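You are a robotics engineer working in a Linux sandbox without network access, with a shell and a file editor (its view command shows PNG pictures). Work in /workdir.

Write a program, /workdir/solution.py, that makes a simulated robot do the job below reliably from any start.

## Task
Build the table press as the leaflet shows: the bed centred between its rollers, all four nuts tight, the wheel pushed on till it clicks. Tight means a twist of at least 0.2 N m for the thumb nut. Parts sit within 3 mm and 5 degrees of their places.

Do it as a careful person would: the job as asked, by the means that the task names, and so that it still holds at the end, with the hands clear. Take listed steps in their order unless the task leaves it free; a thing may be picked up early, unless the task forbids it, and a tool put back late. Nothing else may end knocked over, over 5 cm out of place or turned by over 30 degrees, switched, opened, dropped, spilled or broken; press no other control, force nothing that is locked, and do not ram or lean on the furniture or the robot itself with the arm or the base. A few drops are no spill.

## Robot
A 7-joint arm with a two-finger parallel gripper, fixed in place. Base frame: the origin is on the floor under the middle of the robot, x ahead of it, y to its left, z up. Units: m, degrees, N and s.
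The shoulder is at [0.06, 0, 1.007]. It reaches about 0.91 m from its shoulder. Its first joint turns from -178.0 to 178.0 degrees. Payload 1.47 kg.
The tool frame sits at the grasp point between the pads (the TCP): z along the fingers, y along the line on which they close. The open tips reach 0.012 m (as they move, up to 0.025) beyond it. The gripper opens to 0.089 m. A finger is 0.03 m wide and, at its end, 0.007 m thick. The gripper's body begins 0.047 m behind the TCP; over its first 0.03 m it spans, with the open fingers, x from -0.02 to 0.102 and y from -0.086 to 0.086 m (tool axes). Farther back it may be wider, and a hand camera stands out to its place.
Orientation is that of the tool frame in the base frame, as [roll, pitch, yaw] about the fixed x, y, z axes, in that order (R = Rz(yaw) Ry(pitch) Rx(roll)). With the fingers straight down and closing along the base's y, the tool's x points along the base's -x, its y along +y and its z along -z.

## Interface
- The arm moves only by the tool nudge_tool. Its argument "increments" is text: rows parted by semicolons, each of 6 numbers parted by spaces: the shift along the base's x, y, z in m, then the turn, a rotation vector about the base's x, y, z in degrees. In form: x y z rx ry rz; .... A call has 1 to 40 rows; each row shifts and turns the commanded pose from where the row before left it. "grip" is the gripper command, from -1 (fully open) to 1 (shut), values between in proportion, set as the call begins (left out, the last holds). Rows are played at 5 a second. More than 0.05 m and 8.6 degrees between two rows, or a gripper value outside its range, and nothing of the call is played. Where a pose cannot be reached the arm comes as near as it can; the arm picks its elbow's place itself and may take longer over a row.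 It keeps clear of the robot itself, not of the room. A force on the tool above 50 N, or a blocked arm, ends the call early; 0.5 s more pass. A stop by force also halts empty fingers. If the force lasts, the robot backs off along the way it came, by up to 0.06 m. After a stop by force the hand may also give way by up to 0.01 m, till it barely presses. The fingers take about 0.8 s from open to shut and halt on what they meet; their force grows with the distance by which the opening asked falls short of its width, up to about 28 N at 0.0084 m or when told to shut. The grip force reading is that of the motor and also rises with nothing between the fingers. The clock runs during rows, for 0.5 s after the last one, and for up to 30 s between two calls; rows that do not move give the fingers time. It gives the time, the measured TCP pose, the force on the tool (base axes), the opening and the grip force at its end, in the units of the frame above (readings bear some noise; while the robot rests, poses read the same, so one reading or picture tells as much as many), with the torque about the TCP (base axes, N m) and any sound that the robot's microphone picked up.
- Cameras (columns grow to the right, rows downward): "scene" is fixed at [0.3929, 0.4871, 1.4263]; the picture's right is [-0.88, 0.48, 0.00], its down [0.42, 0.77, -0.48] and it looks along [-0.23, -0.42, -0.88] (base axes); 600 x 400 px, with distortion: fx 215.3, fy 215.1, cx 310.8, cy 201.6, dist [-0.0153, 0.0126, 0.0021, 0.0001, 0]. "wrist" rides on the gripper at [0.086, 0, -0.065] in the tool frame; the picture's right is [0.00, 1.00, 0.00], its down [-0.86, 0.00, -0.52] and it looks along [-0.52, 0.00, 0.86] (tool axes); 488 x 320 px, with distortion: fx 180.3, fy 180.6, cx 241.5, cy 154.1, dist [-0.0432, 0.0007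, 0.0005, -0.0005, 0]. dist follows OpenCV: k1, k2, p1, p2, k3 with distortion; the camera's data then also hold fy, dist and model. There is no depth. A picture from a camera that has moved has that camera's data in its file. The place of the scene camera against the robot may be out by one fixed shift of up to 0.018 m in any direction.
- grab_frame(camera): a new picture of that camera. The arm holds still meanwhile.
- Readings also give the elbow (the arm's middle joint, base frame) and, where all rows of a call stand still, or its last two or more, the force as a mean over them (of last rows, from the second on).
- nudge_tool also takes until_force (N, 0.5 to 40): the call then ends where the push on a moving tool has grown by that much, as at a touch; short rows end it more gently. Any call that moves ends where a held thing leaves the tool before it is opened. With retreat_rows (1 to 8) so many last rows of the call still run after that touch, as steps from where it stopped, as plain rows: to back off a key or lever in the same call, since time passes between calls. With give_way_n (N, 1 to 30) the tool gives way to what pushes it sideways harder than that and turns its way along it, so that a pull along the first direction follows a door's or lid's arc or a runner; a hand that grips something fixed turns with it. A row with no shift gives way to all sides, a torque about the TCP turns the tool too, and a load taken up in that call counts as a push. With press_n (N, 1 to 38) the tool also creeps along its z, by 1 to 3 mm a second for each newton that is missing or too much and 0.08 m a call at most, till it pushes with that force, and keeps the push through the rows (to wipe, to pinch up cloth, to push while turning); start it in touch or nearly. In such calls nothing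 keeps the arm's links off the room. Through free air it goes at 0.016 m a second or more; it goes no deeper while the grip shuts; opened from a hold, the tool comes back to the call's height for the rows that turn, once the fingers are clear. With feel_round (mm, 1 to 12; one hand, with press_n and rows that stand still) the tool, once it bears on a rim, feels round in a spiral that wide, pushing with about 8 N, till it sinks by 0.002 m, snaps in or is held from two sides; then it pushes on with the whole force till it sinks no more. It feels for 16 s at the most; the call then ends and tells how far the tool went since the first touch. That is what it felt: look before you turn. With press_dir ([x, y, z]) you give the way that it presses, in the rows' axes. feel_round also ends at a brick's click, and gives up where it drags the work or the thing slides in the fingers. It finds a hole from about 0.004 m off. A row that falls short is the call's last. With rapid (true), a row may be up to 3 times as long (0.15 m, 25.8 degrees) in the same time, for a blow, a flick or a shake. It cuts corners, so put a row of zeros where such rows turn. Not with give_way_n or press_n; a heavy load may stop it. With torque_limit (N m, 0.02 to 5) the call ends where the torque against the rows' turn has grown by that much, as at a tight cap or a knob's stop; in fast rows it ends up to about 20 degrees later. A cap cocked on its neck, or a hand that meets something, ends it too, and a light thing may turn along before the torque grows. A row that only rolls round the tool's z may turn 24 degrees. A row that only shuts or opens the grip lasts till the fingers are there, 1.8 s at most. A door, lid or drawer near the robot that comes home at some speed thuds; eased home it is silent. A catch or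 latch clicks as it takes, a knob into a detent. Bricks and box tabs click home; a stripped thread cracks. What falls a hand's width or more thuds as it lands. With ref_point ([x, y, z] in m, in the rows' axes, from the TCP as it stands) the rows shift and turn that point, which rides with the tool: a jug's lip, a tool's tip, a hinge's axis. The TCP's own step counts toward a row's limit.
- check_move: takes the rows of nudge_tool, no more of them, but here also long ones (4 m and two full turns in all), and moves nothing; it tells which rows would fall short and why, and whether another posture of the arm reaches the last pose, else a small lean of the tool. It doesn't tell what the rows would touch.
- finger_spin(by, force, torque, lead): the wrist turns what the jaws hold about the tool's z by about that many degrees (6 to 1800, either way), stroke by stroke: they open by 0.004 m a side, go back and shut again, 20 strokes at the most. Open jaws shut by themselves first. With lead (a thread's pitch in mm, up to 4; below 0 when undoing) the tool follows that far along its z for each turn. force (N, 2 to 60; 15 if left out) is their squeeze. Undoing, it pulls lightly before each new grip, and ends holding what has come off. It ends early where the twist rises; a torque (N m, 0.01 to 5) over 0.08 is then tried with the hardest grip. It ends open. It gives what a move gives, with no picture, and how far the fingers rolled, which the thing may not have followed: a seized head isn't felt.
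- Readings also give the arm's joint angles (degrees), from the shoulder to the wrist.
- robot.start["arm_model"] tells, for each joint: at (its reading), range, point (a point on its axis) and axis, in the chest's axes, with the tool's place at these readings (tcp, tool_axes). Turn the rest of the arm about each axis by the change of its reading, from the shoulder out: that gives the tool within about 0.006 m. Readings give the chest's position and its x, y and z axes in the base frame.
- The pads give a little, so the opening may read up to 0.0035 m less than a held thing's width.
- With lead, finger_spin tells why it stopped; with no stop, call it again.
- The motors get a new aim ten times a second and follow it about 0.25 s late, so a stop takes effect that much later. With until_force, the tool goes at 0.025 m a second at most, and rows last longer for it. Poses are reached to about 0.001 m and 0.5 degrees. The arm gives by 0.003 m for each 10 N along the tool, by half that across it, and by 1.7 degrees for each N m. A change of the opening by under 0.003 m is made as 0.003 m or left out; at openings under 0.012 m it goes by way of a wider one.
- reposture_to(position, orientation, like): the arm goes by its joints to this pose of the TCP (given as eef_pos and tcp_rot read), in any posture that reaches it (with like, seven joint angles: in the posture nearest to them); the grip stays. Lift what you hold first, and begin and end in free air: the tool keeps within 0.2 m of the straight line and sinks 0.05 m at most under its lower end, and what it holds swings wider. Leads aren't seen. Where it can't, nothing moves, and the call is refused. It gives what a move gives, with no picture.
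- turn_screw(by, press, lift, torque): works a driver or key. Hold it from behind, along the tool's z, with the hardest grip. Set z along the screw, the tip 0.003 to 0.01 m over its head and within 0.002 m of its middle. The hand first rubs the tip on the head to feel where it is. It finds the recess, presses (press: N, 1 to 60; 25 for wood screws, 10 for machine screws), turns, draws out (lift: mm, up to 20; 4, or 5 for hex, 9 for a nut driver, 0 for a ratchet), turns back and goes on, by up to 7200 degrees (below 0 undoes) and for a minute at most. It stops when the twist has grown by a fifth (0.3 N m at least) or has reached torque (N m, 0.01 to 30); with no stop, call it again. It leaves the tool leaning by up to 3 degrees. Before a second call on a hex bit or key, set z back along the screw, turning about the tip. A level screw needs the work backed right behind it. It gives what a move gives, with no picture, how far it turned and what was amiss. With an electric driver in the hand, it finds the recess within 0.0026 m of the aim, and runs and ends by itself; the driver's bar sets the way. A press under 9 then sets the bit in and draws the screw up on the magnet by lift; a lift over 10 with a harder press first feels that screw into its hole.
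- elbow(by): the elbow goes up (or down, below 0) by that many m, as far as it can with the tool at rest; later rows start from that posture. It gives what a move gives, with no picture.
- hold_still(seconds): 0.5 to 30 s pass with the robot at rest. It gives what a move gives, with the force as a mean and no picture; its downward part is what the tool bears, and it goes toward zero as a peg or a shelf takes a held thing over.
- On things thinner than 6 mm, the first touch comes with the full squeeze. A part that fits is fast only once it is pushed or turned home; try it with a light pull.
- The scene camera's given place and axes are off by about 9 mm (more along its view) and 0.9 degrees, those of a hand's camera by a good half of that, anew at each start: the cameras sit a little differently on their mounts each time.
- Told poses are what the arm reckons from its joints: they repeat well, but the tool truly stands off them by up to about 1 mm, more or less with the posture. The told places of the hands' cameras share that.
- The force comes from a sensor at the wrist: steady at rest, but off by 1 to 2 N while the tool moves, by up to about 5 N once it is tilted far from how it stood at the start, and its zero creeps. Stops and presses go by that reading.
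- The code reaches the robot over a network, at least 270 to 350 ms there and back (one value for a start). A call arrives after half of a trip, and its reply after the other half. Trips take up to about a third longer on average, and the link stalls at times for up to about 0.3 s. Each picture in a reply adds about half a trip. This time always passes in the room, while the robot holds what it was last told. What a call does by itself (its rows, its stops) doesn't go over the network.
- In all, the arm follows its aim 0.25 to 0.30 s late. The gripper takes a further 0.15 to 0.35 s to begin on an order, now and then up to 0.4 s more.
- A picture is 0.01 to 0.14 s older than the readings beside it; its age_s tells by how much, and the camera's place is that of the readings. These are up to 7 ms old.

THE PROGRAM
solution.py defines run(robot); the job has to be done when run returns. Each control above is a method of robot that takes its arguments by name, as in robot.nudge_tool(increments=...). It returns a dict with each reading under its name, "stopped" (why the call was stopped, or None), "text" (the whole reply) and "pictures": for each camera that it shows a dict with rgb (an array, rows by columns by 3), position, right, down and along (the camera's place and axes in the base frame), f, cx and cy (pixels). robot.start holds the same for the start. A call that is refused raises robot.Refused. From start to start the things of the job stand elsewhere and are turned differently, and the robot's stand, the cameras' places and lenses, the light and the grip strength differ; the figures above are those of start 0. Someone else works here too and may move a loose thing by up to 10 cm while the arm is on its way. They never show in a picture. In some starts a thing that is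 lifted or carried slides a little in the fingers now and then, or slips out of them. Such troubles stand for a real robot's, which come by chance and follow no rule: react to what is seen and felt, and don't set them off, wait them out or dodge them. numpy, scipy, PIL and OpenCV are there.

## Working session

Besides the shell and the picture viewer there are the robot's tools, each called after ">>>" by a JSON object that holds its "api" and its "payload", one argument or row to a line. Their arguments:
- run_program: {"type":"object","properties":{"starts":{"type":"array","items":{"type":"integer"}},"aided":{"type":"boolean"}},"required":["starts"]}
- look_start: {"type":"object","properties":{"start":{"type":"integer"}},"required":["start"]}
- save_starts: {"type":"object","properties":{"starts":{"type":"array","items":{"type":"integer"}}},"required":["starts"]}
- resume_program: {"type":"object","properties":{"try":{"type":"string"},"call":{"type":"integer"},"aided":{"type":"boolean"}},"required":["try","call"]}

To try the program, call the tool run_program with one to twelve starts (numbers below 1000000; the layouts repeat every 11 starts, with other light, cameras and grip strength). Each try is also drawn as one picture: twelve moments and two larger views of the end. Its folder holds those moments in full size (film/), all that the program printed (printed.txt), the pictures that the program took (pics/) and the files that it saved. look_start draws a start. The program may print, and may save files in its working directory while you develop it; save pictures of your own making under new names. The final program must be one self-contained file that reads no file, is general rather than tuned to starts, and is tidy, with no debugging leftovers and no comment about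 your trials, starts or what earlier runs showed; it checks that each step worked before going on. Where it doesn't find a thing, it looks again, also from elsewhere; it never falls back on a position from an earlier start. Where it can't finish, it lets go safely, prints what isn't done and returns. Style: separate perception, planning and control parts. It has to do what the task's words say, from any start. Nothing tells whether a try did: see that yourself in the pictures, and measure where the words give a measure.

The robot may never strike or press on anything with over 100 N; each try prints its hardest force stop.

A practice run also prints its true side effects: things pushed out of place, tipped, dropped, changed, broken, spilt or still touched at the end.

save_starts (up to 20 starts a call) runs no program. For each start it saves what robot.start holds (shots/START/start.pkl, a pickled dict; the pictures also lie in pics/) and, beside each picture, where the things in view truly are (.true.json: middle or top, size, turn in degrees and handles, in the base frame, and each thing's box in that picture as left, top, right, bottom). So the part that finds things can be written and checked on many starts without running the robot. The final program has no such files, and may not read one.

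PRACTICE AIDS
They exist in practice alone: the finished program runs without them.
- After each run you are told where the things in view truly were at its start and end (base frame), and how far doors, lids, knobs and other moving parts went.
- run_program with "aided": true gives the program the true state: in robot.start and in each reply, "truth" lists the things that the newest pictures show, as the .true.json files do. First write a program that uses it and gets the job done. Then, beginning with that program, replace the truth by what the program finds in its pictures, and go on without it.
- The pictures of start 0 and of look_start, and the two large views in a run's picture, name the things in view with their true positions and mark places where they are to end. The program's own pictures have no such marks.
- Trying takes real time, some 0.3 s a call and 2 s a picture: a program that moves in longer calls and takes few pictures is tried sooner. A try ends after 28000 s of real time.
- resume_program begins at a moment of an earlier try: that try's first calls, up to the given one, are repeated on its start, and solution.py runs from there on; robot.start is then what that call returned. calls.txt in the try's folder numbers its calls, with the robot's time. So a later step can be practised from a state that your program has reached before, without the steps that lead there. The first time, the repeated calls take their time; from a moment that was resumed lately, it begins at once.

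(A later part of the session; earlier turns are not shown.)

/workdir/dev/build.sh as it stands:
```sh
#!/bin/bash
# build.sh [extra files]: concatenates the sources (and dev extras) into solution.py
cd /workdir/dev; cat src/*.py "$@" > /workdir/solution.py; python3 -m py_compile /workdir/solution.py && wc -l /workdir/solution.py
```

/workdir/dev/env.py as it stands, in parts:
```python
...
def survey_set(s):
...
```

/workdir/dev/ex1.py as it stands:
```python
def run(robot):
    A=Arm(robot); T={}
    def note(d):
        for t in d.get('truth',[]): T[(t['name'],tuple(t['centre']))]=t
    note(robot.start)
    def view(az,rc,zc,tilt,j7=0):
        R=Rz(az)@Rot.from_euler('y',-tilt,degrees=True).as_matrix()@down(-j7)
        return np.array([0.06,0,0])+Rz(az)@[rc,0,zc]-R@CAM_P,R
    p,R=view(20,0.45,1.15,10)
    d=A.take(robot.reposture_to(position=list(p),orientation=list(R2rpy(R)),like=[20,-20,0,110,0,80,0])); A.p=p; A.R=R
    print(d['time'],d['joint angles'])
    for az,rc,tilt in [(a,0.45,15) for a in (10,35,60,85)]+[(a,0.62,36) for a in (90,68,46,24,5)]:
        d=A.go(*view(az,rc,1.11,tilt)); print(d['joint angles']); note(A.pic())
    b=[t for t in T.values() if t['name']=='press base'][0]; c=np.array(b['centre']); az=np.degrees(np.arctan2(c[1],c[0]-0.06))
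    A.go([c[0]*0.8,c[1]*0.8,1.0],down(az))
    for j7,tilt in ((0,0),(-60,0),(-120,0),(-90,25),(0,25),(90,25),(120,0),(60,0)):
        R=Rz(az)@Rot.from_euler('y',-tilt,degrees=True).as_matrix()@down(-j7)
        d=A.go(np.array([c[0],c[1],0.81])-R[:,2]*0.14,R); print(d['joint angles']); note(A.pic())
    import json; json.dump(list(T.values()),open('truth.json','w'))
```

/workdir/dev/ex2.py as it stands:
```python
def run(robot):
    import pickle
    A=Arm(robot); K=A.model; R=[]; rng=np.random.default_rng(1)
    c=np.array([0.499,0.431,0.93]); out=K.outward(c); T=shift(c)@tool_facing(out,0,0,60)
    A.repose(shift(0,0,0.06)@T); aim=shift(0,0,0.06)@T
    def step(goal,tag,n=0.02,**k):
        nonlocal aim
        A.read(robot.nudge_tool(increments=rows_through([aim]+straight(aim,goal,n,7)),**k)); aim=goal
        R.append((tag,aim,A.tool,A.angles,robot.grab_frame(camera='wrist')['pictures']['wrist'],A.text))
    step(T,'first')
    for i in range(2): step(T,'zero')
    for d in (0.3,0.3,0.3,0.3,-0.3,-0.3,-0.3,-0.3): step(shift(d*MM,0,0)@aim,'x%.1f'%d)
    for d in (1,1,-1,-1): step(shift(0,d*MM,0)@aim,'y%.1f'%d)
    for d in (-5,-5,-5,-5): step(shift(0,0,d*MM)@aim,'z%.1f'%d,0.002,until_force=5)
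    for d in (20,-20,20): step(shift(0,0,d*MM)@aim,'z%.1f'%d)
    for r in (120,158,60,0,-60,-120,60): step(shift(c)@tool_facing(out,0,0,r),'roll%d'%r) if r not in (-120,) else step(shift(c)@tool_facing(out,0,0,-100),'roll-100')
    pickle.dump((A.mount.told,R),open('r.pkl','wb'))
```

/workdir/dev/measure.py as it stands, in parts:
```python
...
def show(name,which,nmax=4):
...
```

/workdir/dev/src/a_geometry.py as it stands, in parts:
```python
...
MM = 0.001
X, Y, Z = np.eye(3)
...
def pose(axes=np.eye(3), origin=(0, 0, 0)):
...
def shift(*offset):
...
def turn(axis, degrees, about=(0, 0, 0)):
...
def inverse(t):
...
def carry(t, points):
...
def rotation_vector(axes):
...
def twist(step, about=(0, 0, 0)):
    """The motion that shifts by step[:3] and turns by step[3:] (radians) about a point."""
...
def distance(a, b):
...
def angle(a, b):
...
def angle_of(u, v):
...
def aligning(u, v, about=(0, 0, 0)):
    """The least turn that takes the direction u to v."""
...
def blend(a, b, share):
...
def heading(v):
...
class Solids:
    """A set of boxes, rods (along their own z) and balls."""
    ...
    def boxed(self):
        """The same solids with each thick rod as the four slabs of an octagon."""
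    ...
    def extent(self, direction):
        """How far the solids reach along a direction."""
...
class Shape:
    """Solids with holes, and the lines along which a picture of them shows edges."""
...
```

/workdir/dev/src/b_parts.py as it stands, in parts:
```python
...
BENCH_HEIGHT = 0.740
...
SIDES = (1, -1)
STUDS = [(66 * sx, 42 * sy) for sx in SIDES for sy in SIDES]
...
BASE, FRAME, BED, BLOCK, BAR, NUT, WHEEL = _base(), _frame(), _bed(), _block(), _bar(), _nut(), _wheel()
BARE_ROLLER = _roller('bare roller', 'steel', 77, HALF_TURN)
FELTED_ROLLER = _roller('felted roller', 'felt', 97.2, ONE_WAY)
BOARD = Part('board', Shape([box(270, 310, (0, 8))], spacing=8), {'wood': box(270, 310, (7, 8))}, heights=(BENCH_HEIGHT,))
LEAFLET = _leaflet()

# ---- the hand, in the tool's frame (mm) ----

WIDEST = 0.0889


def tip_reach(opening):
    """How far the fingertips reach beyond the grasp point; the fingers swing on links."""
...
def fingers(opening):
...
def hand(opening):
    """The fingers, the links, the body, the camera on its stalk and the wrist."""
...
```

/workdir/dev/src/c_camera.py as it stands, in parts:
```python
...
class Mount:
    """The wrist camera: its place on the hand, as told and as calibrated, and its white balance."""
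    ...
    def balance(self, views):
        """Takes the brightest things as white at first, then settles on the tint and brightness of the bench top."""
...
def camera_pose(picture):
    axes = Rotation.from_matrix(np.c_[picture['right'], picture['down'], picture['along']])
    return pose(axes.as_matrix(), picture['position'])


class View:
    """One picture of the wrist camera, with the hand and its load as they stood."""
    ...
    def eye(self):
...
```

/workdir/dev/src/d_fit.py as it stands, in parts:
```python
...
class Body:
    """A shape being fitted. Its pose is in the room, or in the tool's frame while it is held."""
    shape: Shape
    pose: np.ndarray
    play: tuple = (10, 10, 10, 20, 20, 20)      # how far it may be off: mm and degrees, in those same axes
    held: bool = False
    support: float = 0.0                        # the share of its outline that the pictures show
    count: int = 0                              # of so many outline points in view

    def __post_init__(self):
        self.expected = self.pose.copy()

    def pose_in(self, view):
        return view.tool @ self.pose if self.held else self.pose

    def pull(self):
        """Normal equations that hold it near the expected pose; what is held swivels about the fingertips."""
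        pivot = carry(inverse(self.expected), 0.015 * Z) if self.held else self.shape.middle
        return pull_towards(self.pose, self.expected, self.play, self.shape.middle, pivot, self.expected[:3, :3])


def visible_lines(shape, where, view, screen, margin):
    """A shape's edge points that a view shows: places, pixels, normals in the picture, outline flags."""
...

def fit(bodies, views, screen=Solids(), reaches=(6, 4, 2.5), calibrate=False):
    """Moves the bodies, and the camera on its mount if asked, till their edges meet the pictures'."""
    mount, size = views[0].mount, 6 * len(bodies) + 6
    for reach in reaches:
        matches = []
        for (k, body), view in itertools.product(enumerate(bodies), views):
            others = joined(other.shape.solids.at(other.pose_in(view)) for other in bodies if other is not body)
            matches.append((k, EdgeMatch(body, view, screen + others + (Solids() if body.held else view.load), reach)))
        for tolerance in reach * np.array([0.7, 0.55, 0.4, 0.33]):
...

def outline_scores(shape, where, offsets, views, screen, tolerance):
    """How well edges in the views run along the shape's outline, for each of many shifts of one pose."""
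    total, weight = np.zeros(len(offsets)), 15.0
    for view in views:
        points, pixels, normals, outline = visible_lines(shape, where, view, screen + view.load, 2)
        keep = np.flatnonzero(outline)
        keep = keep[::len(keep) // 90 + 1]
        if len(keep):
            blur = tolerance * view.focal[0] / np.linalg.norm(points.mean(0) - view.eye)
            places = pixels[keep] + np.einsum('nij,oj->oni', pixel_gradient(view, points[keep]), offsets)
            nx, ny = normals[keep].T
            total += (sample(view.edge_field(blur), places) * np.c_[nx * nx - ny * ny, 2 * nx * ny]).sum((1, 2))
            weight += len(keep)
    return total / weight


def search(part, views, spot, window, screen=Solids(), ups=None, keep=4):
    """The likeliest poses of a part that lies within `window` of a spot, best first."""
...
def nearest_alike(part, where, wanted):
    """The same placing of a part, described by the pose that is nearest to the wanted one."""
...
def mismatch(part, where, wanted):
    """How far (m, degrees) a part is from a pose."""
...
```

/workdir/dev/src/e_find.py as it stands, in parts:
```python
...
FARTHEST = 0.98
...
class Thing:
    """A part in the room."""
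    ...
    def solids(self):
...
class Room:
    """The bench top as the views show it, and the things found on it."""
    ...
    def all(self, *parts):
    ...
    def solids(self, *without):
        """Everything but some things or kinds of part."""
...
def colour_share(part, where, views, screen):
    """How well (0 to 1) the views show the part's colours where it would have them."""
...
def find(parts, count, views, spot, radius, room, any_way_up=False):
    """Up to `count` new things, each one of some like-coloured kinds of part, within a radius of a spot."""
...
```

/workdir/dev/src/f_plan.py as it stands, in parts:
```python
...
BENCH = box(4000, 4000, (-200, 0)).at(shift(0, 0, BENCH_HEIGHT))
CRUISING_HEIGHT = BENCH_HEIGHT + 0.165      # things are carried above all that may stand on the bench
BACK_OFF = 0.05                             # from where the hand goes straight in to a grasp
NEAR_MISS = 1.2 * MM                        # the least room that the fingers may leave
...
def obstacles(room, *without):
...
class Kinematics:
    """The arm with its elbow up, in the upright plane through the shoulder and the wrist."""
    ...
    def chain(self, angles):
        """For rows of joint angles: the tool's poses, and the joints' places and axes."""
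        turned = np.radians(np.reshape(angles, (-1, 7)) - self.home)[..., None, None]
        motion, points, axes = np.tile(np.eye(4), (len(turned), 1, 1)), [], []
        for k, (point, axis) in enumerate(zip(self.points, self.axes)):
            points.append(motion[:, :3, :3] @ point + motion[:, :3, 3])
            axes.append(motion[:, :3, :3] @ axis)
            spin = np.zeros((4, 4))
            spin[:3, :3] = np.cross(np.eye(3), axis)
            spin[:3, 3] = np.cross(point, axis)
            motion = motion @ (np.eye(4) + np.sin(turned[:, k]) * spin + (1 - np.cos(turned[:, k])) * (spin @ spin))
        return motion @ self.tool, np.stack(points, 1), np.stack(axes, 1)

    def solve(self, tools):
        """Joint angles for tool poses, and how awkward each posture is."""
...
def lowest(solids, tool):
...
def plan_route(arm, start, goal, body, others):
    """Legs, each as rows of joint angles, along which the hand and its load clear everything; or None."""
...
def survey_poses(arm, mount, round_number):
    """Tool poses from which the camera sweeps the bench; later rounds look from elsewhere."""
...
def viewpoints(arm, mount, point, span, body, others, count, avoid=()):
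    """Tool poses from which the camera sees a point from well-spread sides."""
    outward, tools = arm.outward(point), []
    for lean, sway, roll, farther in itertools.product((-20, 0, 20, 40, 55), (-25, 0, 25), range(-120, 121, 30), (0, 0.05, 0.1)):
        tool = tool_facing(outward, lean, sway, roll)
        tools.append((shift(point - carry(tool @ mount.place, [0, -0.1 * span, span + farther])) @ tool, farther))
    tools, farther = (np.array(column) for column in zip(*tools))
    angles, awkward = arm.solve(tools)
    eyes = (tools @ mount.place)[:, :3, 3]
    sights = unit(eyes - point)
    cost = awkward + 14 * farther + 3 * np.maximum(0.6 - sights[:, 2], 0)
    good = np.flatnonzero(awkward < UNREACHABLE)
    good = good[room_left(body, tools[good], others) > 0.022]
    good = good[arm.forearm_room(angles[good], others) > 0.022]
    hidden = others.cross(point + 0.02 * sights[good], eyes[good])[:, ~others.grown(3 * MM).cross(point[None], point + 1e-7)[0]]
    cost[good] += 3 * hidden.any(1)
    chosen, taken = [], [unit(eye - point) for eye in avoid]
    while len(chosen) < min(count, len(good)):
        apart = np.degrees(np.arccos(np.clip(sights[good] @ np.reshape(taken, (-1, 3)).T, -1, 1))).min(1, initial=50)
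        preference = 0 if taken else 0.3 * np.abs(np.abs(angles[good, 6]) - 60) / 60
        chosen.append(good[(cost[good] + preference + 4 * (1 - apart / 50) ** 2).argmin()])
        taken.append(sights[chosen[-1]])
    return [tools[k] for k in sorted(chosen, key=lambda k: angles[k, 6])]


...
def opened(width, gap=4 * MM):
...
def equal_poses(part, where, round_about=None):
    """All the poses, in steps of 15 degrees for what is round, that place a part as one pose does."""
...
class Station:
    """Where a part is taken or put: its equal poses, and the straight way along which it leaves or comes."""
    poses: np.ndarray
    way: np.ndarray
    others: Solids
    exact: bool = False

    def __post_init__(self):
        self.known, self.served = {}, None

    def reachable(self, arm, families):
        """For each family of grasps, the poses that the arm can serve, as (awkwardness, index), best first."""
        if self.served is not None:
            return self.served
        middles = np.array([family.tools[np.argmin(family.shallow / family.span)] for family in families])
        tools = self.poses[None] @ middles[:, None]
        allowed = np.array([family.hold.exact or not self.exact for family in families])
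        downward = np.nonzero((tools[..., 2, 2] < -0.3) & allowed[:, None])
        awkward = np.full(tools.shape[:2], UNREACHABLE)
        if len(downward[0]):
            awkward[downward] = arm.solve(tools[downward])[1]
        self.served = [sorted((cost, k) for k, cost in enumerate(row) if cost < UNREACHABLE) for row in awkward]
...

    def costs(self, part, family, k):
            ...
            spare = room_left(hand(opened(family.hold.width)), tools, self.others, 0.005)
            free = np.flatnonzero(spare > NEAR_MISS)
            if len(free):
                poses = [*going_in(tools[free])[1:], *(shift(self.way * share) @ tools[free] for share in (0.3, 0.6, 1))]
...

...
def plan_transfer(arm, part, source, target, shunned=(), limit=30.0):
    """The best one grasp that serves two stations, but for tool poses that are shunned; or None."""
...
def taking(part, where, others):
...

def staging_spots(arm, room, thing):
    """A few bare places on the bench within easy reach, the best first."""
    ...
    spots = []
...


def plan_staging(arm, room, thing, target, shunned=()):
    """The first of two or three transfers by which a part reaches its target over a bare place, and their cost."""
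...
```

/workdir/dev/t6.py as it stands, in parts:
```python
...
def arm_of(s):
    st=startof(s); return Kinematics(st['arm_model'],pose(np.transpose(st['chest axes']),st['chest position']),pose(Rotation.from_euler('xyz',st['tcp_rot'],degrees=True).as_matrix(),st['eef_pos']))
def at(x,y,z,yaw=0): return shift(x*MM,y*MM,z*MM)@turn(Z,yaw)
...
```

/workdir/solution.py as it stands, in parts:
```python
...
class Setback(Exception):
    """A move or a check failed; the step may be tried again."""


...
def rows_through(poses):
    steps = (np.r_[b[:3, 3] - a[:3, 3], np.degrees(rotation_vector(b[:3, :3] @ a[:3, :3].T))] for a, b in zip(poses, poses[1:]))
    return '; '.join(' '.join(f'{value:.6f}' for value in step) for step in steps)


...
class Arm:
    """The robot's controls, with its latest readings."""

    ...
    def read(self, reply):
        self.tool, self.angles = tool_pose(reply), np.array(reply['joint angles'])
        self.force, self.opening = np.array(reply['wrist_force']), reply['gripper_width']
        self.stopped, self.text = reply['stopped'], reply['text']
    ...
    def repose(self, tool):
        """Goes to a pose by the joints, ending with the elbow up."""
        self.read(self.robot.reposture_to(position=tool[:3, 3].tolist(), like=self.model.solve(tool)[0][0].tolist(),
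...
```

```bash
cd /workdir/dev; python3 - <<'EOF'
def sub(f,a,b,n=1):
    s=open(f).read(); assert s.count(a)>=1,(f,a); open(f,'w').write(s.replace(a,b) if n==0 else s.replace(a,b,n))
sub('src/b_parts.py','''

# ---- the hand, in the tool's frame (mm) ----
''','''
# What belongs on the bench, and how many; those that are easiest to tell come first.
KIT = [((LEAFLET,), 1), ((BASE,), 1), ((BOARD,), 2), ((BED,), 1), ((FRAME,), 2), ((WHEEL,), 1), ((FELTED_ROLLER,), 1),
       ((BARE_ROLLER,), 1), ((BAR,), 2), ((NUT, BLOCK), 6)]


def look_alikes(part):
    return next(parts for parts, _ in KIT if part in parts)


# ---- the leaflet's steps, in the base's frame (mm) ----

@dataclass(eq=False)
class Seat:
    """Where a part belongs. It comes in against `way`, and passes each rim at some height above the seat."""
    part: Part
    place: np.ndarray
    rims: dict                  # height: the directions in which the part may miss the gap there
    carriers: tuple = ()        # the seats of the parts that carry it, if not the base
    way: np.ndarray = field(default_factory=Z.copy)

    @property
    def entry(self):
        return max(self.rims) * MM


def _seats():
    def at(*place):
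        return shift(np.array(place) * MM)

    frames = tuple(Seat(FRAME, at(66 * s, 0, 13.7) @ turn(Z, 90 + 90 * s), {115: (X, Y)}) for s in (-1, 1))
    felted = Seat(FELTED_ROLLER, at(0, 0, 73.5), {40: (X,), 34: (Y,)}, frames)
    return [*frames,
            Seat(BARE_ROLLER, at(0, 0, 35.5), {78: (X,), 72: (Y,)}, frames),
            Seat(BED, at(0, 0, 51.5), {77.5: (X,), 52: (X,)}, frames),
            felted,
            *(Seat(BLOCK, at(66 * s, 0, 80.5), {22.8: (Y,), 17.6: (X,)}, (frame,)) for s, frame in zip((-1, 1), frames)),
            *(Seat(BAR, at(66 * s, 0, 104), {25: (X, Y)}) for s in (-1, 1)),
            *(Seat(NUT, at(x, y, 114), {15: (X, Y)}) for x, y in STUDS),
            Seat(WHEEL, at(80, 0, 73.5) @ turn(Y, 90), {17: (Y, Z)}, (felted,), X)]


SEATS = _seats()


# ---- the hand, in the tool's frame (mm) ----
''')
f='src/f_plan.py'
sub(f,"(0, 0.05, 0.1)):","(0, 0.03, 0.06, 0.11)):")
sub(f,'''    exact: bool = False

    def __post_init__''','''    exact: bool = False         # no grasp in which the part may swivel
    spun: bool = False          # only grasps along the part's axis

    def __post_init__''')
sub(f,'''        downward = np.nonzero((tools[..., 2, 2] < -0.3) & allowed[:, None])''','''        downward = np.nonzero((tools[..., 2, 2] < (-0.99 if self.spun else -0.3)) & allowed[:, None])''')
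sub(f,'''            free = np.flatnonzero(spare > NEAR_MISS)
''','''            if self.spun:
                spare[np.linalg.norm(family.tools[:, :2, 3], axis=1) > 1 * MM] = 0
            free = np.flatnonzero(spare > NEAR_MISS)
''')
sub(f,'''def staging_spots(''','''def seating(seat, press, others):
    poses = equal_poses(seat.part, press.target(seat), Z if seat.part is WHEEL else None)
    return Station(poses, press.way(seat) * (seat.entry + 0.01), others, True, seat.part is NUT)


def staging_spots(''')
s=open(f).read()+'''

def plan_fetch(arm, room, thing, target, shunned=()):
    """The next transfer that brings a thing nearer to its target, and whether it ends there; or None."""
    direct = plan_transfer(arm, thing.part, taking(thing.part, thing.pose, obstacles(room, thing)), target, shunned)
    if direct is None or direct.cost > 6:
        staged, cost = plan_staging(arm, room, thing, target, shunned)
        if staged and (direct is None or cost < direct.cost):
            return staged, False
    return direct, True


def search_pattern(directions):
    """Shifts, the smallest first, among which a part that has missed a gap finds it."""
    if len(directions) == 1:
        return [directions[0] * side * step * 0.6 * MM for step in range(1, 6) for side in SIDES]
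    rings = ((0.8, 6), (1.6, 12), (2.5, 16))
    return [radius * MM * (np.cos(a) * directions[0] + np.sin(a) * directions[1])
            for radius, count in rings for a in np.arange(count) * 2 * np.pi / count]
'''
open(f,'w').write(s)
EOF
cat > src/e_measure.py <<'EOF'


def take_stock(room, views):
    """Adds to the room whatever of the kit it lacks and the views show. Tells whether it is all there."""
    for parts, count in KIT:
        lacking = count - len(room.all(*parts))
        if lacking > 0:
            found = find(parts, lacking, views, np.zeros(2), FARTHEST, room)
            room.things += found
            if found and parts == (BASE,):
                calibrate(found[0], views, Solids())
    tell_apart(room)
    return all(len(room.all(*parts)) >= count for parts, count in KIT)


def tell_apart(room):
    """From afar a block passes for a nut: of too many of one kind, the least convincing are of the other."""
    for part, other in ((NUT, BLOCK), (BLOCK, NUT)):
        wanted = sum(seat.part is part for seat in SEATS)
        for thing in sorted(room.all(part), key=lambda thing: -thing.score)[wanted:]:
            thing.part, thing.pose, thing.score = other, shift(thing.middle - other.shape.middle), 0


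# ---- measuring from close by ----

SEEN = 0.42         # the least share of an outline that counts as having seen a thing


def on_bench(where):
    return pose(turn(Z, heading(where[:3, 0]))[:3, :3], [*where[:2, 3], BENCH_HEIGHT])


def calibrate(base, views, screen):
    """Finds the camera's true place on the hand together with the base's on the bench."""
    body = Body(BASE.shape, on_bench(base.pose), (10, 10, 0.5, 0.3, 0.3, 5))
    fit([body], views, screen, (6, 4, 3, 2.5), calibrate=True)
    base.pose = body.pose


def at_rest(part, where):
    """The pose exactly level and on the bench or a board, if it is nearly so; or else None."""
    middle = carry(where, part.shape.middle)
    axis = where[:3, np.abs(where[2, :3]).argmax()]
    if part.round_about is X:
        level = aligning(where[:3, 0], where[:3, 0] * [1, 1, 0], middle) @ where
    else:
        level = aligning(axis * np.sign(axis[2]), Z, middle) @ where
    underside = -part.shape.solids.at(level).extent(-Z)
    drop = min((underside - height for height in part.heights), key=abs)
    if np.radians(angle(level, where)) * part.shape.radius < 1.4 * MM and abs(drop) < 2 * MM:
        return shift(-drop * Z) @ level
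    return None


def measure(part, guess, views, screen):
    """A loose part, fitted to close views from a guess at its pose."""
    body, = fit([Body(part.shape, guess, (6, 6, 6, 12, 12, 12))], views, screen, (7, 4, 2.5))
    level = at_rest(part, body.pose)
    if level is not None:
        body, = fit([Body(part.shape, level, (3, 3, 0.6, 0.3, 0.3, 5))], views, screen, (2.5, 2.5))
    return Thing(part, body.pose, body.support * np.sqrt(colour_share(part, body.pose, views, screen)))


def recognise(thing, views, room):
    """Settles what a thing is and how it lies, if close views show it about where it was thought to be."""
    screen, window = room.solids(thing, BOARD), max(0.006, 0.1 * thing.part.shape.radius)
    guesses = [(thing.part, thing.pose)]
    for part in look_alikes(thing.part):
        ups = part.ups if part is BLOCK else part.ups[:part.usual_ups]
        guesses += [(part, guess) for guess in search(part, views, thing.middle, window, screen, ups, len(ups) + 1)]
    best = max((measure(part, guess, views, screen) for part, guess in guesses), key=lambda found: found.score)
    if best.score > SEEN:
        thing.part, thing.pose, thing.score = best.part, best.pose, 1 + best.score
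    return best.score > SEEN


def still_there(thing, view, room):
    """The thing's pose as one more view shows it, or None if it has gone from there."""
    body, = fit([Body(thing.part.shape, thing.pose, (0.5, 0.5, 0.5, 0.3, 0.3, 0.5))], [view], room.solids(thing, BOARD), (3, 2.5))
    return body.pose if body.support > SEEN or body.count < 15 else None


def measure_held(part, expected, view):
    """A part's pose in the tool's frame, where it was or where it has slid to, and how well the view shows it."""
    kept, = fit([Body(part.shape, expected, (0.5, 0.3, 0.6, 0.7, 1.5, 0.7), True)], [view], reaches=(4, 2.5, 2.5))
    slides = np.array([(x, 0, z) for x in range(-8, 9, 2) for z in range(-4, 17, 2)]) * MM
    guesses = []
    for swivel in range(-24, 25, 4):
        turned = turn(Y, swivel, 0.015 * Z) @ expected
        scores = outline_scores(part.shape, view.tool @ turned, slides @ view.tool[:3, :3].T, [view], Solids(), 1.2 * MM, True)
        guesses.append((scores.max() - abs(swivel) / 300, shift(slides[scores.argmax()]) @ turned))
    best = [expected] + [guess for _, guess in sorted(guesses, key=lambda item: -item[0])[:2]]
    slid = max((fit([Body(part.shape, guess, (2, 0.4, 2, 1, 5, 1), True)], [view])[0] for guess in best),
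               key=lambda body: body.support)
    return slid if slid.support > kept.support + 0.06 else kept


class Press:
    """The base and the parts that have been put on it."""

    def __init__(self, base):
        self.base, self.fitted = base, {}

    @property
    def things(self):
        return [self.base, *self.fitted.values()]

    def way(self, seat):
        return self.base.pose[:3, :3] @ seat.way

    def target(self, seat):
        """Where a seat is, going by what carries it."""
        bases = [nearest_alike(carrier.part, self.fitted[carrier].pose, self.base.pose @ carrier.place) @ inverse(carrier.place)
                 for carrier in seat.carriers] or [self.base.pose]
        return blend(bases[0], bases[-1], 0.5) @ seat.place

    def shape(self):
        placed = [(thing.part.shape, inverse(self.base.pose) @ thing.pose) for thing in self.things]
        return Shape([shape.solids.at(t) for shape, t in placed], [shape.holes.at(t) for shape, t in placed], 2.5)

    def move_to(self, where):
        motion = where @ inverse(self.base.pose)
        for thing in self.things:
            thing.pose = motion @ thing.pose

    def follow(self, views, room):
        """Fits the press as a whole to views. Tells whether they show it about where it was."""
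        body = Body(self.shape(), on_bench(self.base.pose), (4, 4, 0.7, 0.2, 0.2, 2))
        fit([body], views, room.solids(*self.things, BOARD))
        if body.support > SEEN:
            self.move_to(body.pose)
        return body.support > SEEN

    def refine(self, seat, views, room, play):
        """Fits the part on a seat by itself, within a play (mm) of where it was. Tells how well the views show it."""
        thing = self.fitted[seat]
        swivel = np.degrees(play * MM / thing.part.shape.radius)
        body = Body(thing.part.shape, thing.pose, (play, play, play, swivel, swivel, swivel))
        fit([body], views, room.solids(thing, BOARD), (2.5 + play, 2.5))
        thing.pose = body.pose
        return body.support

    def misfit(self, seat):
        """How far (m, degrees) the part on a seat is from where the leaflet has it."""
        where, wanted = self.fitted[seat].pose, self.base.pose @ seat.place
        if seat.part is WHEEL:
            wanted = aligning(where[:3, 2], wanted[:3, 2]) @ where
            wanted[:3, 3] = carry(self.base.pose, seat.place[:3, 3])
        return mismatch(seat.part, where, wanted)
EOF
python3 - <<'EOF'
def sub(f,a,b,n=1):
    s=open(f).read(); assert s.count(a)>=1,(f,a); open(f,'w').write(s.replace(a,b) if n==0 else s.replace(a,b,n))
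f='/workdir/dev/src/d_fit.py'
sub(f,"def outline_scores(shape, where, offsets, views, screen, tolerance):","def outline_scores(shape, where, offsets, views, screen, tolerance, held=False):")
sub(f,"visible_lines(shape, where, view, screen + view.load, 2)","visible_lines(shape, where, view, screen if held else screen + view.load, 2)")
EOF
cat > src/g_control.py <<'EOF'


# =============================================================================
# 4. Control
# =============================================================================

GIVE = 0.15 * MM        # per newton across the tool
GIVE_TURNING = 1.7      # degrees per newton metre


class Setback(Exception):
    """A move or a check failed; the step may be tried again."""


def tool_pose(reply):
    return pose(Rotation.from_euler('xyz', reply['tcp_rot'], degrees=True).as_matrix(), reply['eef_pos'])


def rows_through(poses):
    steps = (np.r_[b[:3, 3] - a[:3, 3], np.degrees(rotation_vector(b[:3, :3] @ a[:3, :3].T))] for a, b in zip(poses, poses[1:]))
    return '; '.join(' '.join(f'{value:.6f}' for value in step) for step in steps)


def straight(start, goal, step, degrees=3):
    count = int(max(distance(start, goal) / step, angle(start, goal) / degrees)) + 1
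    return [blend(start, goal, (k + 1) / count) for k in range(count)]


@dataclass(eq=False)
class Load:
    """A thing in the fingers."""
    thing: Thing
    pose: np.ndarray        # in the tool's frame
    width: float

    def tool_for(self, where):
        return where @ inverse(self.pose)


class Arm:
    """The robot's controls, with its latest readings."""

    def __init__(self, robot):
        self.robot, self.load = robot, None
        start = robot.start
        self.read(start)
        self.model = Kinematics(start['arm_model'], pose(np.transpose(start['chest axes']), start['chest position']), self.tool)
        self.mount = Mount(inverse(self.tool) @ camera_pose(start['pictures']['wrist']))

    def read(self, reply):
        self.tool, self.angles = tool_pose(reply), np.array(reply['joint angles'])
        self.force, self.moment = np.array(reply['wrist_force']), np.array(reply['moment'])
        self.opening = round(float(np.clip(reply['gripper_width'], 0, WIDEST)), 4)
        self.stopped, self.text = reply['stopped'], reply['text']
        if self.load:
            self.load.thing.pose = self.tool @ self.load.pose

    @property
    def carried(self):
        return self.load.thing.part.shape.solids.at(self.load.pose) if self.load else Solids()

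    @property
    def body(self):
        """The hand and its load, in the tool's frame."""
        return hand(self.opening) + self.carried.boxed()

    def picture(self):
        picture = self.robot.grab_frame(camera='wrist')['pictures']['wrist']
        return View(picture, self.mount, self.tool[:3, 3], self.opening, self.carried)

    def play(self, poses, **options):
        """Leads the tool through poses and lets it come to rest. Tells whether it got through without a stop."""
        poses = [self.tool, *poses, poses[-1]]
        for k in range(0, len(poses) - 1, 40):
            self.read(self.robot.nudge_tool(increments=rows_through(poses[k:k + 41]), **options))
            if self.load and self.opening < self.load.width - 3 * MM:
                raise Setback(f'the {self.load.thing.part.name} slipped out of the fingers')
            if self.stopped:
                return False
        return True

    def go(self, goal, step=0.012, force=12):
        """Goes straight to a pose, unless it meets something."""
        return self.play(straight(self.tool, goal, step), until_force=force)

    def rest(self):
        """Stands still, so that the force reads true."""
        self.play([self.tool] * 3)

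    def repose(self, tool):
        """Goes to a pose by the joints, ending with the elbow up."""
        self.read(self.robot.reposture_to(position=tool[:3, 3].tolist(), like=self.model.solve(tool)[0][0].tolist(),
                                          orientation=Rotation.from_matrix(tool[:3, :3]).as_euler('xyz', degrees=True).tolist()))

    def travel(self, goal, others):
        """Goes to a pose round the obstacles, feeling its way where it comes down among them."""
        legs = plan_route(self.model, self.tool, goal, self.body, others)
        if legs is None:
            raise Setback('no clear way for the hand')
        for leg in legs:
            tools = self.model.chain(leg)[0]
            heights = [lowest(self.body, tool) for tool in tools]
            low = min(heights) < CRUISING_HEIGHT - 0.03 and heights[-1] < heights[0] + 0.03
            if not self.play(tools[1:], **({'until_force': 12} if low else {})):
                self.go(shift(0.03 * Z) @ self.tool, force=25)
                raise Setback('the hand met something on its way')
            if abs(self.angles[2]) > 40 and heights[-1] > CRUISING_HEIGHT - 0.005:
                self.repose(shift(0.04 * Z) @ self.tool)
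        if distance(self.tool, goal) > 3 * MM or angle(self.tool, goal) > 1.5:
            self.go(goal)
        if distance(self.tool, goal) > 6 * MM or angle(self.tool, goal) > 3:
            raise Setback('the arm fell short')

    def set_opening(self, opening):
        self.load = None
        self.read(self.robot.nudge_tool(increments='0 0 0 0 0 0', grip=1 - 2 * opening / WIDEST))

    def grip(self, thing, hold):
        """Shuts the fingers on a thing, and checks by their opening that they have it."""
        self.set_opening(0)
        self.rest()
        slack = 3 * MM if hold.exact else 12 * MM
        if not hold.width - 3 * MM - slack < self.opening < hold.width + slack:
            raise Setback(f'the fingers missed the {thing.part.name}')
        self.load = Load(thing, inverse(self.tool) @ thing.pose, self.opening)

    def give_way(self, way, free_force, free_moment):
        """Yields to what pushes the tool across a way, or twists it."""
        self.rest()
        force, moment = self.force - free_force, self.moment - free_moment
        force = force - way * (force @ way)
        self.play([twist(np.r_[GIVE * force, np.radians(GIVE_TURNING) * moment], self.tool[:3, 3]) @ self.tool])

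    def feel_for_gap(self, way, shifts):
        """From a touch on a rim, taps round about. Tells whether the load sank in somewhere."""
        touch = self.tool
        for offset in shifts:
            above = shift(1.5 * MM * way + offset) @ touch
            self.play([shift((above[:3, 3] - self.tool[:3, 3]) @ way * way) @ self.tool, above])
            self.go(shift(-4.5 * MM * way) @ above, 0.8 * MM, 3)
            if (touch[:3, 3] - self.tool[:3, 3]) @ way > 2 * MM:
                return True
        return False

    def spin(self, degrees, **options):
        self.read(self.robot.finger_spin(by=degrees, **options))
EOF
cat > src/h_job.py <<'EOF'


# =============================================================================
# 5. The job
# =============================================================================

TRIES = 7


class Job:
    """Builds the press, seat by seat."""

    def __init__(self, robot):
        self.arm = Arm(robot)
        self.room = self.press = None
        self.shunned = []       # tool poses at which a grasp came to nothing

    # ---- looking ----

    def travel(self, goal):
        held = self.arm.load and self.arm.load.thing
        self.arm.travel(goal, obstacles(self.room, held) if self.room else BENCH)

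    def pictures_from(self, tools):
        """Views from as many of some tool poses as the arm gets to."""
        views = []
        for tool in tools:
            try:
                self.travel(tool)
                views.append(self.arm.picture())
            except Setback:
                if self.arm.load:
                    raise
        if not views:
            raise Setback('no viewpoint within reach')
        return views

    def look_at(self, point, span, count, avoid=()):
        arm = self.arm
        tools = viewpoints(arm.model, arm.mount, point, span, arm.body, obstacles(self.room), count, avoid)
        if len(tools) > 1 and angle(arm.tool, tools[-1]) < angle(arm.tool, tools[0]):
            tools.reverse()
        return self.pictures_from(tools)

    def survey(self):
        """Finds all the things, looking from elsewhere while any is lacking, and calibrates the camera on the base."""
        arm, views = self.arm, []
        for sweep in range(3):
            tools = survey_poses(arm.model, arm.mount, sweep)
            if not views:
                arm.repose(tools[0])
            views += self.pictures_from(tools)
            arm.mount.balance(views)
            self.room = Room(views)
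            if take_stock(self.room, views):
                break
        if not self.room.all(BASE):
            raise Setback('the base is not to be seen')
        base, = self.room.all(BASE)
        self.press = Press(base)
        calibrate(base, self.look_at(base.middle - 0.03 * Z, 0.2, 6), self.room.solids(base, BOARD))

    def search_for(self, thing):
        """Looks for a thing that has been moved or has fallen, round its last place and then all over the bench."""
        arm, room, spot = self.arm, self.room, np.r_[thing.middle[:2], BENCH_HEIGHT]
        room.things.remove(thing)
        views = []
        for sweep in range(-1, 3):
            if sweep < 0:
                views, radius = self.look_at(spot, 0.28, 4), 0.16
            else:
                views, radius = views + self.pictures_from(survey_poses(arm.model, arm.mount, sweep)), 0.4 * (sweep + 1)
            found = find(look_alikes(thing.part), 1, views, spot, radius, room, any_way_up=True)
            if found:
                thing.part, thing.pose, thing.score = found[0].part, found[0].pose, found[0].score
                break
        room.things.append(thing)

    def inspect(self, thing):
        """Measures a loose thing from close by, after finding it anew if need be."""
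        for _ in range(3):
            views = self.look_at(thing.middle, 0.09 + 1.2 * thing.part.shape.radius, 3)
            if recognise(thing, views, self.room):
                return tell_apart(self.room)
            self.search_for(thing)
        raise Setback(f'the {thing.part.name} is not to be found')

    def choose(self, part):
        """A loose part of a kind, freshly measured: the one that lies nearest to the press."""
        for _ in range(6):
            loose = [thing for thing in self.room.all(part) if thing not in self.press.things]
            if not loose:
                raise Setback(f'no {part.name} is to be seen')
            thing = min(loose, key=lambda thing: np.linalg.norm(thing.middle - self.press.base.middle))
            self.inspect(thing)
            if thing.part is part:
                return thing
        raise Setback(f'no {part.name} is to be seen')

    # ---- taking and putting ----

    def take(self, thing, transfer):
        """Grasps a thing, lifts it and sees how it sits in the fingers."""
        arm, grasp = self.arm, transfer.source @ transfer.grasp
        thing.pose = transfer.source
        self.travel(grasp @ shift(0, 0, -BACK_OFF))
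        arm.set_opening(opened(transfer.hold.width))
        where = still_there(thing, arm.picture(), self.room)
        if where is None:
            raise Setback(f'the {thing.part.name} has been moved')
        grasp, thing.pose = shift(where[:3, 3] - thing.pose[:3, 3]) @ grasp, where
        arm.go(grasp @ shift(0, 0, -0.03), force=6)
        if not arm.go(grasp, 2 * MM, 5) and distance(arm.tool, grasp) > 2 * MM:
            self.shunned.append(grasp)
            raise Setback(f'the fingers met something beside the {thing.part.name}')
        arm.grip(thing, transfer.hold)
        arm.go(shift(0.03 * Z) @ arm.tool, 4 * MM, 25)
        if transfer.hold.exact:
            self.check_load(arm.picture())

    def check_load(self, view):
        load = self.arm.load
        load.pose = measure_held(load.thing.part, load.pose, view).pose
        load.thing.pose = self.arm.tool @ load.pose

    def let_go(self, gap=4 * MM):
        arm = self.arm
        arm.set_opening(opened(arm.load.width + 1 * MM if arm.load else arm.opening, gap))
        arm.go(arm.tool @ shift(0, 0, -BACK_OFF), 5 * MM)

    def set_down(self, where):
        """Puts the load on the bench."""
        arm = self.arm
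        goal = arm.load.tool_for(where)
        self.travel(shift(0.03 * Z) @ goal)
        arm.go(shift(0.012 * Z) @ goal, force=5)
        arm.go(shift(-0.01 * Z) @ goal, 1 * MM, 3)
        self.let_go()

    def aim(self, seat, planned):
        """From a new picture, the tool's pose at which the load will sit on its seat."""
        view, press = self.arm.picture(), self.press
        self.check_load(view)
        if not press.follow([view], self.room):
            raise Setback('the press has been moved')
        for carrier in seat.carriers:
            press.refine(carrier, [view], self.room, 0.4)
        return self.arm.load.tool_for(press.target(seat) @ planned)

    def bring(self, seat, planned):
        """Brings the load in line with its seat, just short of it. Gives the tool's pose at the seat."""
        way, goal = self.press.way(seat), self.arm.load.tool_for(self.press.target(seat) @ planned)
        self.travel(shift((seat.entry + 0.025) * way) @ goal)
        for height in (0.008, 0.004):
            goal = self.aim(seat, planned)
            self.arm.go(shift((seat.entry + height) * way) @ goal, 2 * MM, 4)
        return goal

    def slide_in(self, seat, goal, down_to=0.0):
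        """Slides the load on to its seat, feeling for the gap at a rim and yielding where it binds."""
        arm, way = self.arm, self.press.way(seat)

        def height():
            return (arm.tool[:3, 3] - goal[:3, 3]) @ way

        arm.rest()
        free, force = (arm.force, arm.moment), 3
        for _ in range(12):
            stages = [(min(seat.rims) * MM - 5 * MM, 1 * MM), (down_to + 5 * MM, 2 * MM), (down_to - 2 * MM, 1 * MM)]
            for end, step in stages:
                if down_to - 3 * MM < end < height() and not arm.go(shift(end * way) @ goal, step, force):
                    break
            if height() < down_to + 2 * MM:
                return
            rim = min(seat.rims, key=lambda rim: abs(rim * MM - height()))
            if height() > rim * MM - 3 * MM:
                directions = [self.press.base.pose[:3, :3] @ direction for direction in seat.rims[rim]]
                if not arm.feel_for_gap(way, search_pattern(directions)):
                    break
            else:
                arm.give_way(way, *free)
                force = min(force + 2, 12)
            goal = shift(-height() * way) @ arm.tool
        raise Setback(f'the {seat.part.name} does not go on to its seat')

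    # ---- the steps ----

    def fetch(self, seat):
        """Takes a part in a grasp that suits its seat, setting it down and taking it anew if need be."""
        for _ in range(4):
            thing = self.choose(seat.part)
            target = seating(seat, self.press, obstacles(self.room, thing))
            transfer, final = plan_fetch(self.arm.model, self.room, thing, target, self.shunned)
            if transfer is None:
                raise Setback(f'no grasp suits the {seat.part.name}')
            self.take(thing, transfer)
            if final:
                return transfer
            self.set_down(transfer.target)
            self.arm.set_opening(WIDEST)
        raise Setback(f'the {seat.part.name} does not come within reach')

    def tighten(self):
        self.arm.load = None
        for _ in range(6):
            self.arm.spin(1800, force=15, torque=0.3, lead=1.25)
            if self.arm.stopped:
                break

    def check(self, seat):
        """Sees that the part sits where it belongs."""
        press = self.press
        views = self.look_at(press.fitted[seat].middle, 0.12 + seat.part.shape.radius, 2)
        press.follow(views, self.room)
        seen = press.refine(seat, views, self.room, 2)
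        off, turned = press.misfit(seat)
        if seen < SEEN or off > 2.6 * MM or turned > 4.5:
            print(f'the {seat.part.name} is not on its seat', seen, off, turned)

    def fit_part(self, seat):
        transfer = self.fetch(seat)
        thing = self.arm.load.thing
        goal = self.bring(seat, inverse(self.press.target(seat)) @ transfer.target)
        self.slide_in(seat, goal, seat.entry - 1 * MM if seat.part is NUT else 0)
        if seat.part is NUT:
            self.tighten()
            thing.pose = self.press.target(seat)
        self.press.fitted[seat] = thing
        self.let_go()
        self.arm.set_opening(WIDEST)
        self.check(seat)

    def build(self):
        if self.press is None:
            self.survey()
        for seat in SEATS:
            if seat not in self.press.fitted:
                self.fit_part(seat)


def run(robot):
    Job(robot).build()
EOF
cat > hooks.py <<'EOF'


# ---- DEV HOOKS ----
import pickle, time, traceback, json, os
np.set_printoptions(precision=2, suppress=True, linewidth=200)
CFG = json.load(open('/workdir/dev/cfg.json'))
LOGF = open('log.txt', 'w'); NCALL = [0]; VIEWS = []; T0 = time.time(); JOB = [None]; CPU0 = time.process_time()
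ALLP = [LEAFLET, BASE, BOARD, BED, FRAME, WHEEL, FELTED_ROLLER, BARE_ROLLER, BAR, NUT, BLOCK]
def L(*a): print('[%d]' % NCALL[0], *a, file=LOGF, flush=True)
def dpose(a, b):
    return np.r_[(b[:3, 3] - a[:3, 3]) @ a[:3, :3] * 1e3, np.degrees(rotation_vector(a[:3, :3].T @ b[:3, :3]))].round(2)
class Spy:
    def __init__(s, r): s.r, s.start, s.Refused = r, r.start, r.Refused
    def __getattr__(s, n):
        def f(**k):
            out = getattr(s.r, n)(**k); NCALL[0] += 1
            if n != 'grab_frame':
                rows = k.get('increments', '').count(';') + 1
                extra = [l for l in out['text'].split('\n') if not l.startswith(('time', 'eef_pos', 'tcp_rot', 'wrist_force', 'moment', 'gripper_', 'joint', 'elbow', 'chest'))]
                L('  .', n[:5], rows, {a: (round(b, 3) if isinstance(b, float) else b) for a, b in k.items() if a not in ('increments', 'position', 'orientation', 'like')}, 't%.0f' % out['time'],
                  (np.array(out['eef_pos']) * 1e3).round(1), 'F', np.array(out['wrist_force']), 'M', np.array(out['moment']), 'w%.1f' % (out['gripper_width'] * 1e3), 'j3 %.0f j7 %.0f' % (out['joint angles'][2], out['joint angles'][6]), ' | '.join(extra))
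            return out
        return f
def wrap_(owner, name, after=None, before=None):
    g = globals(); f = getattr(owner, name) if owner else g[name]
    def w(*a, **k):
        pre = before(*a, **k) if before else None
        r = f(*a, **k)
        if after: after(r, pre, *a, **k)
        return r
    setattr(owner, name, w) if owner else g.__setitem__(name, w)
def things_(room): return [(ALLP.index(t.part), t.pose.copy(), t.score) for t in room.things]
def onpic(v, pre, arm):
    v.index = len(VIEWS); j = JOB[0]
    VIEWS.append(dict(call=NCALL[0], pos=arm.tool[:3, 3].copy(), opening=arm.opening, load=arm.load and (ALLP.index(arm.load.thing.part), arm.load.pose.copy()),
                      mount=(arm.mount.told, arm.mount.place.copy(), arm.mount.neutral), things=j.room and things_(j.room)))
wrap_(Arm, 'picture', onpic)
def ix(views): return 'v' + ','.join(str(v.index) for v in views)
EVENTS = []
def ev(kind, views, items): EVENTS.append((kind, [v.index for v in views], [(ALLP.index(p), T.copy()) for p, T in items]))
wrap_(None, 'recognise', lambda r, pre, t, vs, room: (L('recognise', t.part.name, r, ix(vs), 'score %.2f' % (t.score - 1), 'at', t.middle * 1e3, 'up', t.pose[2, :3], 'moved', (t.middle - pre) * 1e3), ev('rec', vs, [(t.part, t.pose)])), lambda t, *a: t.middle)
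wrap_(None, 'still_there', lambda r, pre, t, v, room: (L('still_there', ix([v]), None if r is None else dpose(t.pose, r)), ev('still', [v], [(t.part, t.pose if r is None else r)])))
wrap_(None, 'measure_held', lambda r, pre, p, e, v: (L('held', ix([v]), 'sup %.2f n %d' % (r.support, r.count), 'SLID' if r.play[0] > 1 else '', 'd', (carry(r.pose, p.shape.middle) - carry(e, p.shape.middle)) * 1e3, np.degrees(rotation_vector(r.pose[:3, :3] @ e[:3, :3].T))), ev('held', [v], [(p, v.tool @ r.pose)])))
wrap_(Press, 'follow', lambda r, pre, p, vs, room: (L('follow', ix(vs), r, dpose(pre, p.base.pose), 'z %.1f' % (p.base.pose[2, 3] * 1e3)), ev('follow', vs, [(t.part, t.pose) for t in p.things])), lambda p, *a: p.base.pose.copy())
def rel_(p, seat): return (carry(inverse(p.base.pose), p.fitted[seat].middle) - carry(seat.place, seat.part.shape.middle)) * 1e3
wrap_(Press, 'refine', lambda r, pre, p, seat, vs, room, play: (L('refine', seat.part.name, ix(vs), 'sup %.2f' % r, 'off', pre, '->', rel_(p, seat), 'ang %.1f' % p.misfit(seat)[1]), ev('refine', vs, [(seat.part, p.fitted[seat].pose)])), lambda p, seat, *a: rel_(p, seat))
wrap_(None, 'calibrate', lambda r, pre, b, vs, s: L('calibrate', ix(vs), dpose(vs[0].mount.told, vs[0].mount.place), b.pose[:3, 3] * 1e3, heading(b.pose[:3, 0])))
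wrap_(None, 'take_stock', lambda r, pre, room, vs: L('stock', r, ' | '.join('%s %.2f %s' % (t.part.name.split()[-1], t.score, (t.middle[:2] * 1e3).round().astype(int)) for t in room.things)))
def onplan(r, pre, arm, room, thing, *a):
    t, final = r
    L('plan', thing.part.name, 'final' if final else 'STAGED', t and 'cost %.1f w%.0f tip %s lean %.0f/%.0f' % (t.cost, t.hold.width * 1e3, (carry(t.grasp, [0, 0, tip_reach(t.hold.width)]) * 1e3).round(), *[angle_of((T @ t.grasp)[:3, 2], -Z) for T in (t.source, t.target)]), '%.1fs' % (time.time() - pre))
wrap_(None, 'plan_fetch', onplan, lambda *a: time.time())
wrap_(Arm, 'feel_for_gap', lambda r, pre, arm, way, sh: L('FELT', r, 'after', (NCALL[0] - pre[1]) // 2, 'taps; shift in tool', dpose(pre[0], arm.tool)[:3]), lambda arm, *a: (arm.tool, NCALL[0]))
wrap_(Arm, 'give_way', before=lambda *a: L('BINDS'))
wrap_(Job, 'slide_in', lambda r, pre, j, seat, goal, *a: L('slid in', seat.part.name, 'end off goal (base axes)', (j.arm.tool[:3, 3] - goal[:3, 3]) @ j.press.base.pose[:3, :3] * 1e3, 'ang %.1f' % angle(goal, j.arm.tool)))
wrap_(Job, 'search_for', lambda r, pre, j, t: L('SEARCHED', t.part.name, t.middle * 1e3, '%.2f' % t.score))
_si = Setback.__init__
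def _init(self, *a): L('SETBACK', *a); _si(self, *a)
Setback.__init__ = _init
class Halt(BaseException): pass
def snap(j, seat):
    k = SEATS.index(seat); L('=== seat', k, seat.part.name, 'real %.0fs cpu %.0fs' % (time.time() - T0, time.process_time() - CPU0))
    if j.arm.load is None and not os.path.exists('state%d.pkl' % k):
        m, K = j.arm.mount, j.arm.model
        pickle.dump(dict(call=NCALL[0], mount=vars(m), model=vars(K), room=(j.room.cells, j.room.bare, j.room.edge), things=things_(j.room),
                         fitted={SEATS.index(s): j.room.things.index(t) for s, t in j.press.fitted.items()}), open('state%d.pkl' % k, 'wb'))
    if k >= CFG.get('stop', 99): raise Halt()
wrap_(Job, 'fit_part', before=snap)
def restore(robot, f):
    s = pickle.load(open(f, 'rb')); NCALL[0] = s['call']
    a = Arm.__new__(Arm); a.robot, a.load = robot, None
    a.model = Kinematics.__new__(Kinematics); vars(a.model).update(s['model']); a.mount = Mount(np.eye(4)); vars(a.mount).update(s['mount'])
    a.read(robot.start if 'eef_pos' in robot.start else robot.hold_still(seconds=0.5))
    keep = Arm.__init__; Arm.__init__ = lambda self, r: vars(self).update(vars(a)); j = Job(robot); Arm.__init__ = keep
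    j.room = Room.__new__(Room); j.room.cells, j.room.bare, j.room.edge = s['room']; j.room.things = [Thing(ALLP[k], T, c) for k, T, c in s['things']]
    j.press = Press(j.room.all(BASE)[0]); j.press.fitted = {SEATS[k]: j.room.things[i] for k, i in s['fitted'].items()}
    return j
def run(robot):
    robot = Spy(robot)
    j = JOB[0] = restore(robot, CFG['resume']) if CFG.get('resume') else Job(robot)
    try:
        if CFG.get('exec'): exec(open(CFG['exec']).read(), globals(), dict(j=j, arm=j.arm, robot=robot))
        else: j.build()
    except Halt: pass
    except Exception as e:
        L(traceback.format_exc()); print('EXC', repr(e)[:200])
    L('end real %.0fs cpu %.0fs' % (time.time() - T0, time.process_time() - CPU0))
    pickle.dump((VIEWS, EVENTS), open('views.pkl', 'wb'))
EOF
echo '{"stop":2}' > cfg.json; ./build.sh hooks.py
cat > t9.py <<'EOF'
exec(open('/workdir/dev/env.py').read())
for s in map(int,sys.argv[1:]):
    m,V,th=survey_set(s); V=V[1:10]; m.balance(V); t0=time.time(); K=Room(V); print(take_stock(K,V),time.time()-t0,[(t.part.name,round(t.score,2)) for t in K.things])
EOF
python3 t9.py 2
```

```text
1977 /workdir/solution.py
True 47.89183163642883 [('leaflet', np.float64(0.69)), ('base', np.float64(0.49)), ('board', np.float64(0.84)), ('board', np.float64(0.55)), ('bed', np.float64(0.73)), ('side frame', np.float64(0.66)), ('side frame', np.float64(0.58)), ('star wheel', np.float64(0.55)), ('felted roller', np.float64(0.55)), ('bare roller', np.float64(0.35)), ('bridge bar', np.float64(0.53)), ('bridge bar', np.float64(0.48)), ('thumb nut', np.float64(0.79)), ('thumb nut', np.float64(0.78)), ('thumb nut', np.float64(0.75)), ('thumb nut', np.float64(0.74)), ('bearing block', 0), ('bearing block', 0)]
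```

>>> {"api": "run_program", "payload": {
  "starts": [0]
}}

```text
start 0: the program ran to its end; ended at 267 s after 104 calls; force stops 0; side effects: tp frame1 is still touched; picture: runs/013_start0/film.png
truly, at the start (base frame, m): press base middle [0.414, 0.412, 0.805], turned -10.0 degrees; side frame middle [-0.025, 0.656, 0.785], turned 106.0 degrees; side frame middle [0.191, 0.697, 0.793], turned 138.0 degrees; bare roller middle [0.467, 0.104, 0.764], turned 46.0 degrees; felted roller middle [0.523, 0.147, 0.764], turned 46.0 degrees; press bed middle [0.211, 0.566, 0.772], turned -45.0 degrees; bearing block middle [0.39, 0.186, 0.759], turned 180.0 degrees; bridge bar middle [0.042, 0.528, 0.761], turned 25.0 degrees; bearing block middle [0.684, 0.336, 0.751], turned 110.0 degrees; bridge bar middle [0.335, 0.549, 0.761], turned -45.0 degrees; thumb nut middle [0.603, 0.278, 0.755], turned -44.0 degrees; thumb nut middle [0.551, 0.225, 0.755], turned -44.0 degrees; thumb nut middle [0.592, 0.167, 0.755], turned -44.0 degrees; thumb nut middle [0.642, 0.118, 0.755], turned -44.0 degrees; star wheel middle [0.676, 0.203, 0.765], turned -44.0 degrees; roller board middle [0.562, 0.172, 0.747], turned -44.0 degrees
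truly, at the end (base frame, m): press base middle [0.414, 0.412, 0.805], turned -10.0 degrees; side frame middle [-0.025, 0.656, 0.785], turned 106.0 degrees; side frame middle [0.356, 0.423, 0.801], turned -10.0 degrees; bare roller middle [0.467, 0.104, 0.764], turned 46.0 degrees; felted roller middle [0.523, 0.147, 0.764], turned 46.0 degrees; press bed middle [0.211, 0.566, 0.772], turned -45.0 degrees; bearing block middle [0.39, 0.186, 0.759], turned 180.0 degrees; bridge bar middle [0.042, 0.528, 0.761], turned 25.0 degrees; bearing block middle [0.684, 0.336, 0.751], turned 110.0 degrees; bridge bar middle [0.335, 0.549, 0.761], turned -45.0 degrees; thumb nut middle [0.603, 0.278, 0.755], turned -44.0 degrees; thumb nut middle [0.551, 0.225, 0.755], turned -44.0 degrees; thumb nut middle [0.592, 0.167, 0.755], turned -44.0 degrees; thumb nut middle [0.642, 0.118, 0.755], turned -44.0 degrees; star wheel middle [0.676, 0.203, 0.765], turned -44.0 degrees; frame board middle [0.203, 0.575, 0.753], turned -45.0 degrees
EXC Setback('the side frame does not go on to its seat')
```

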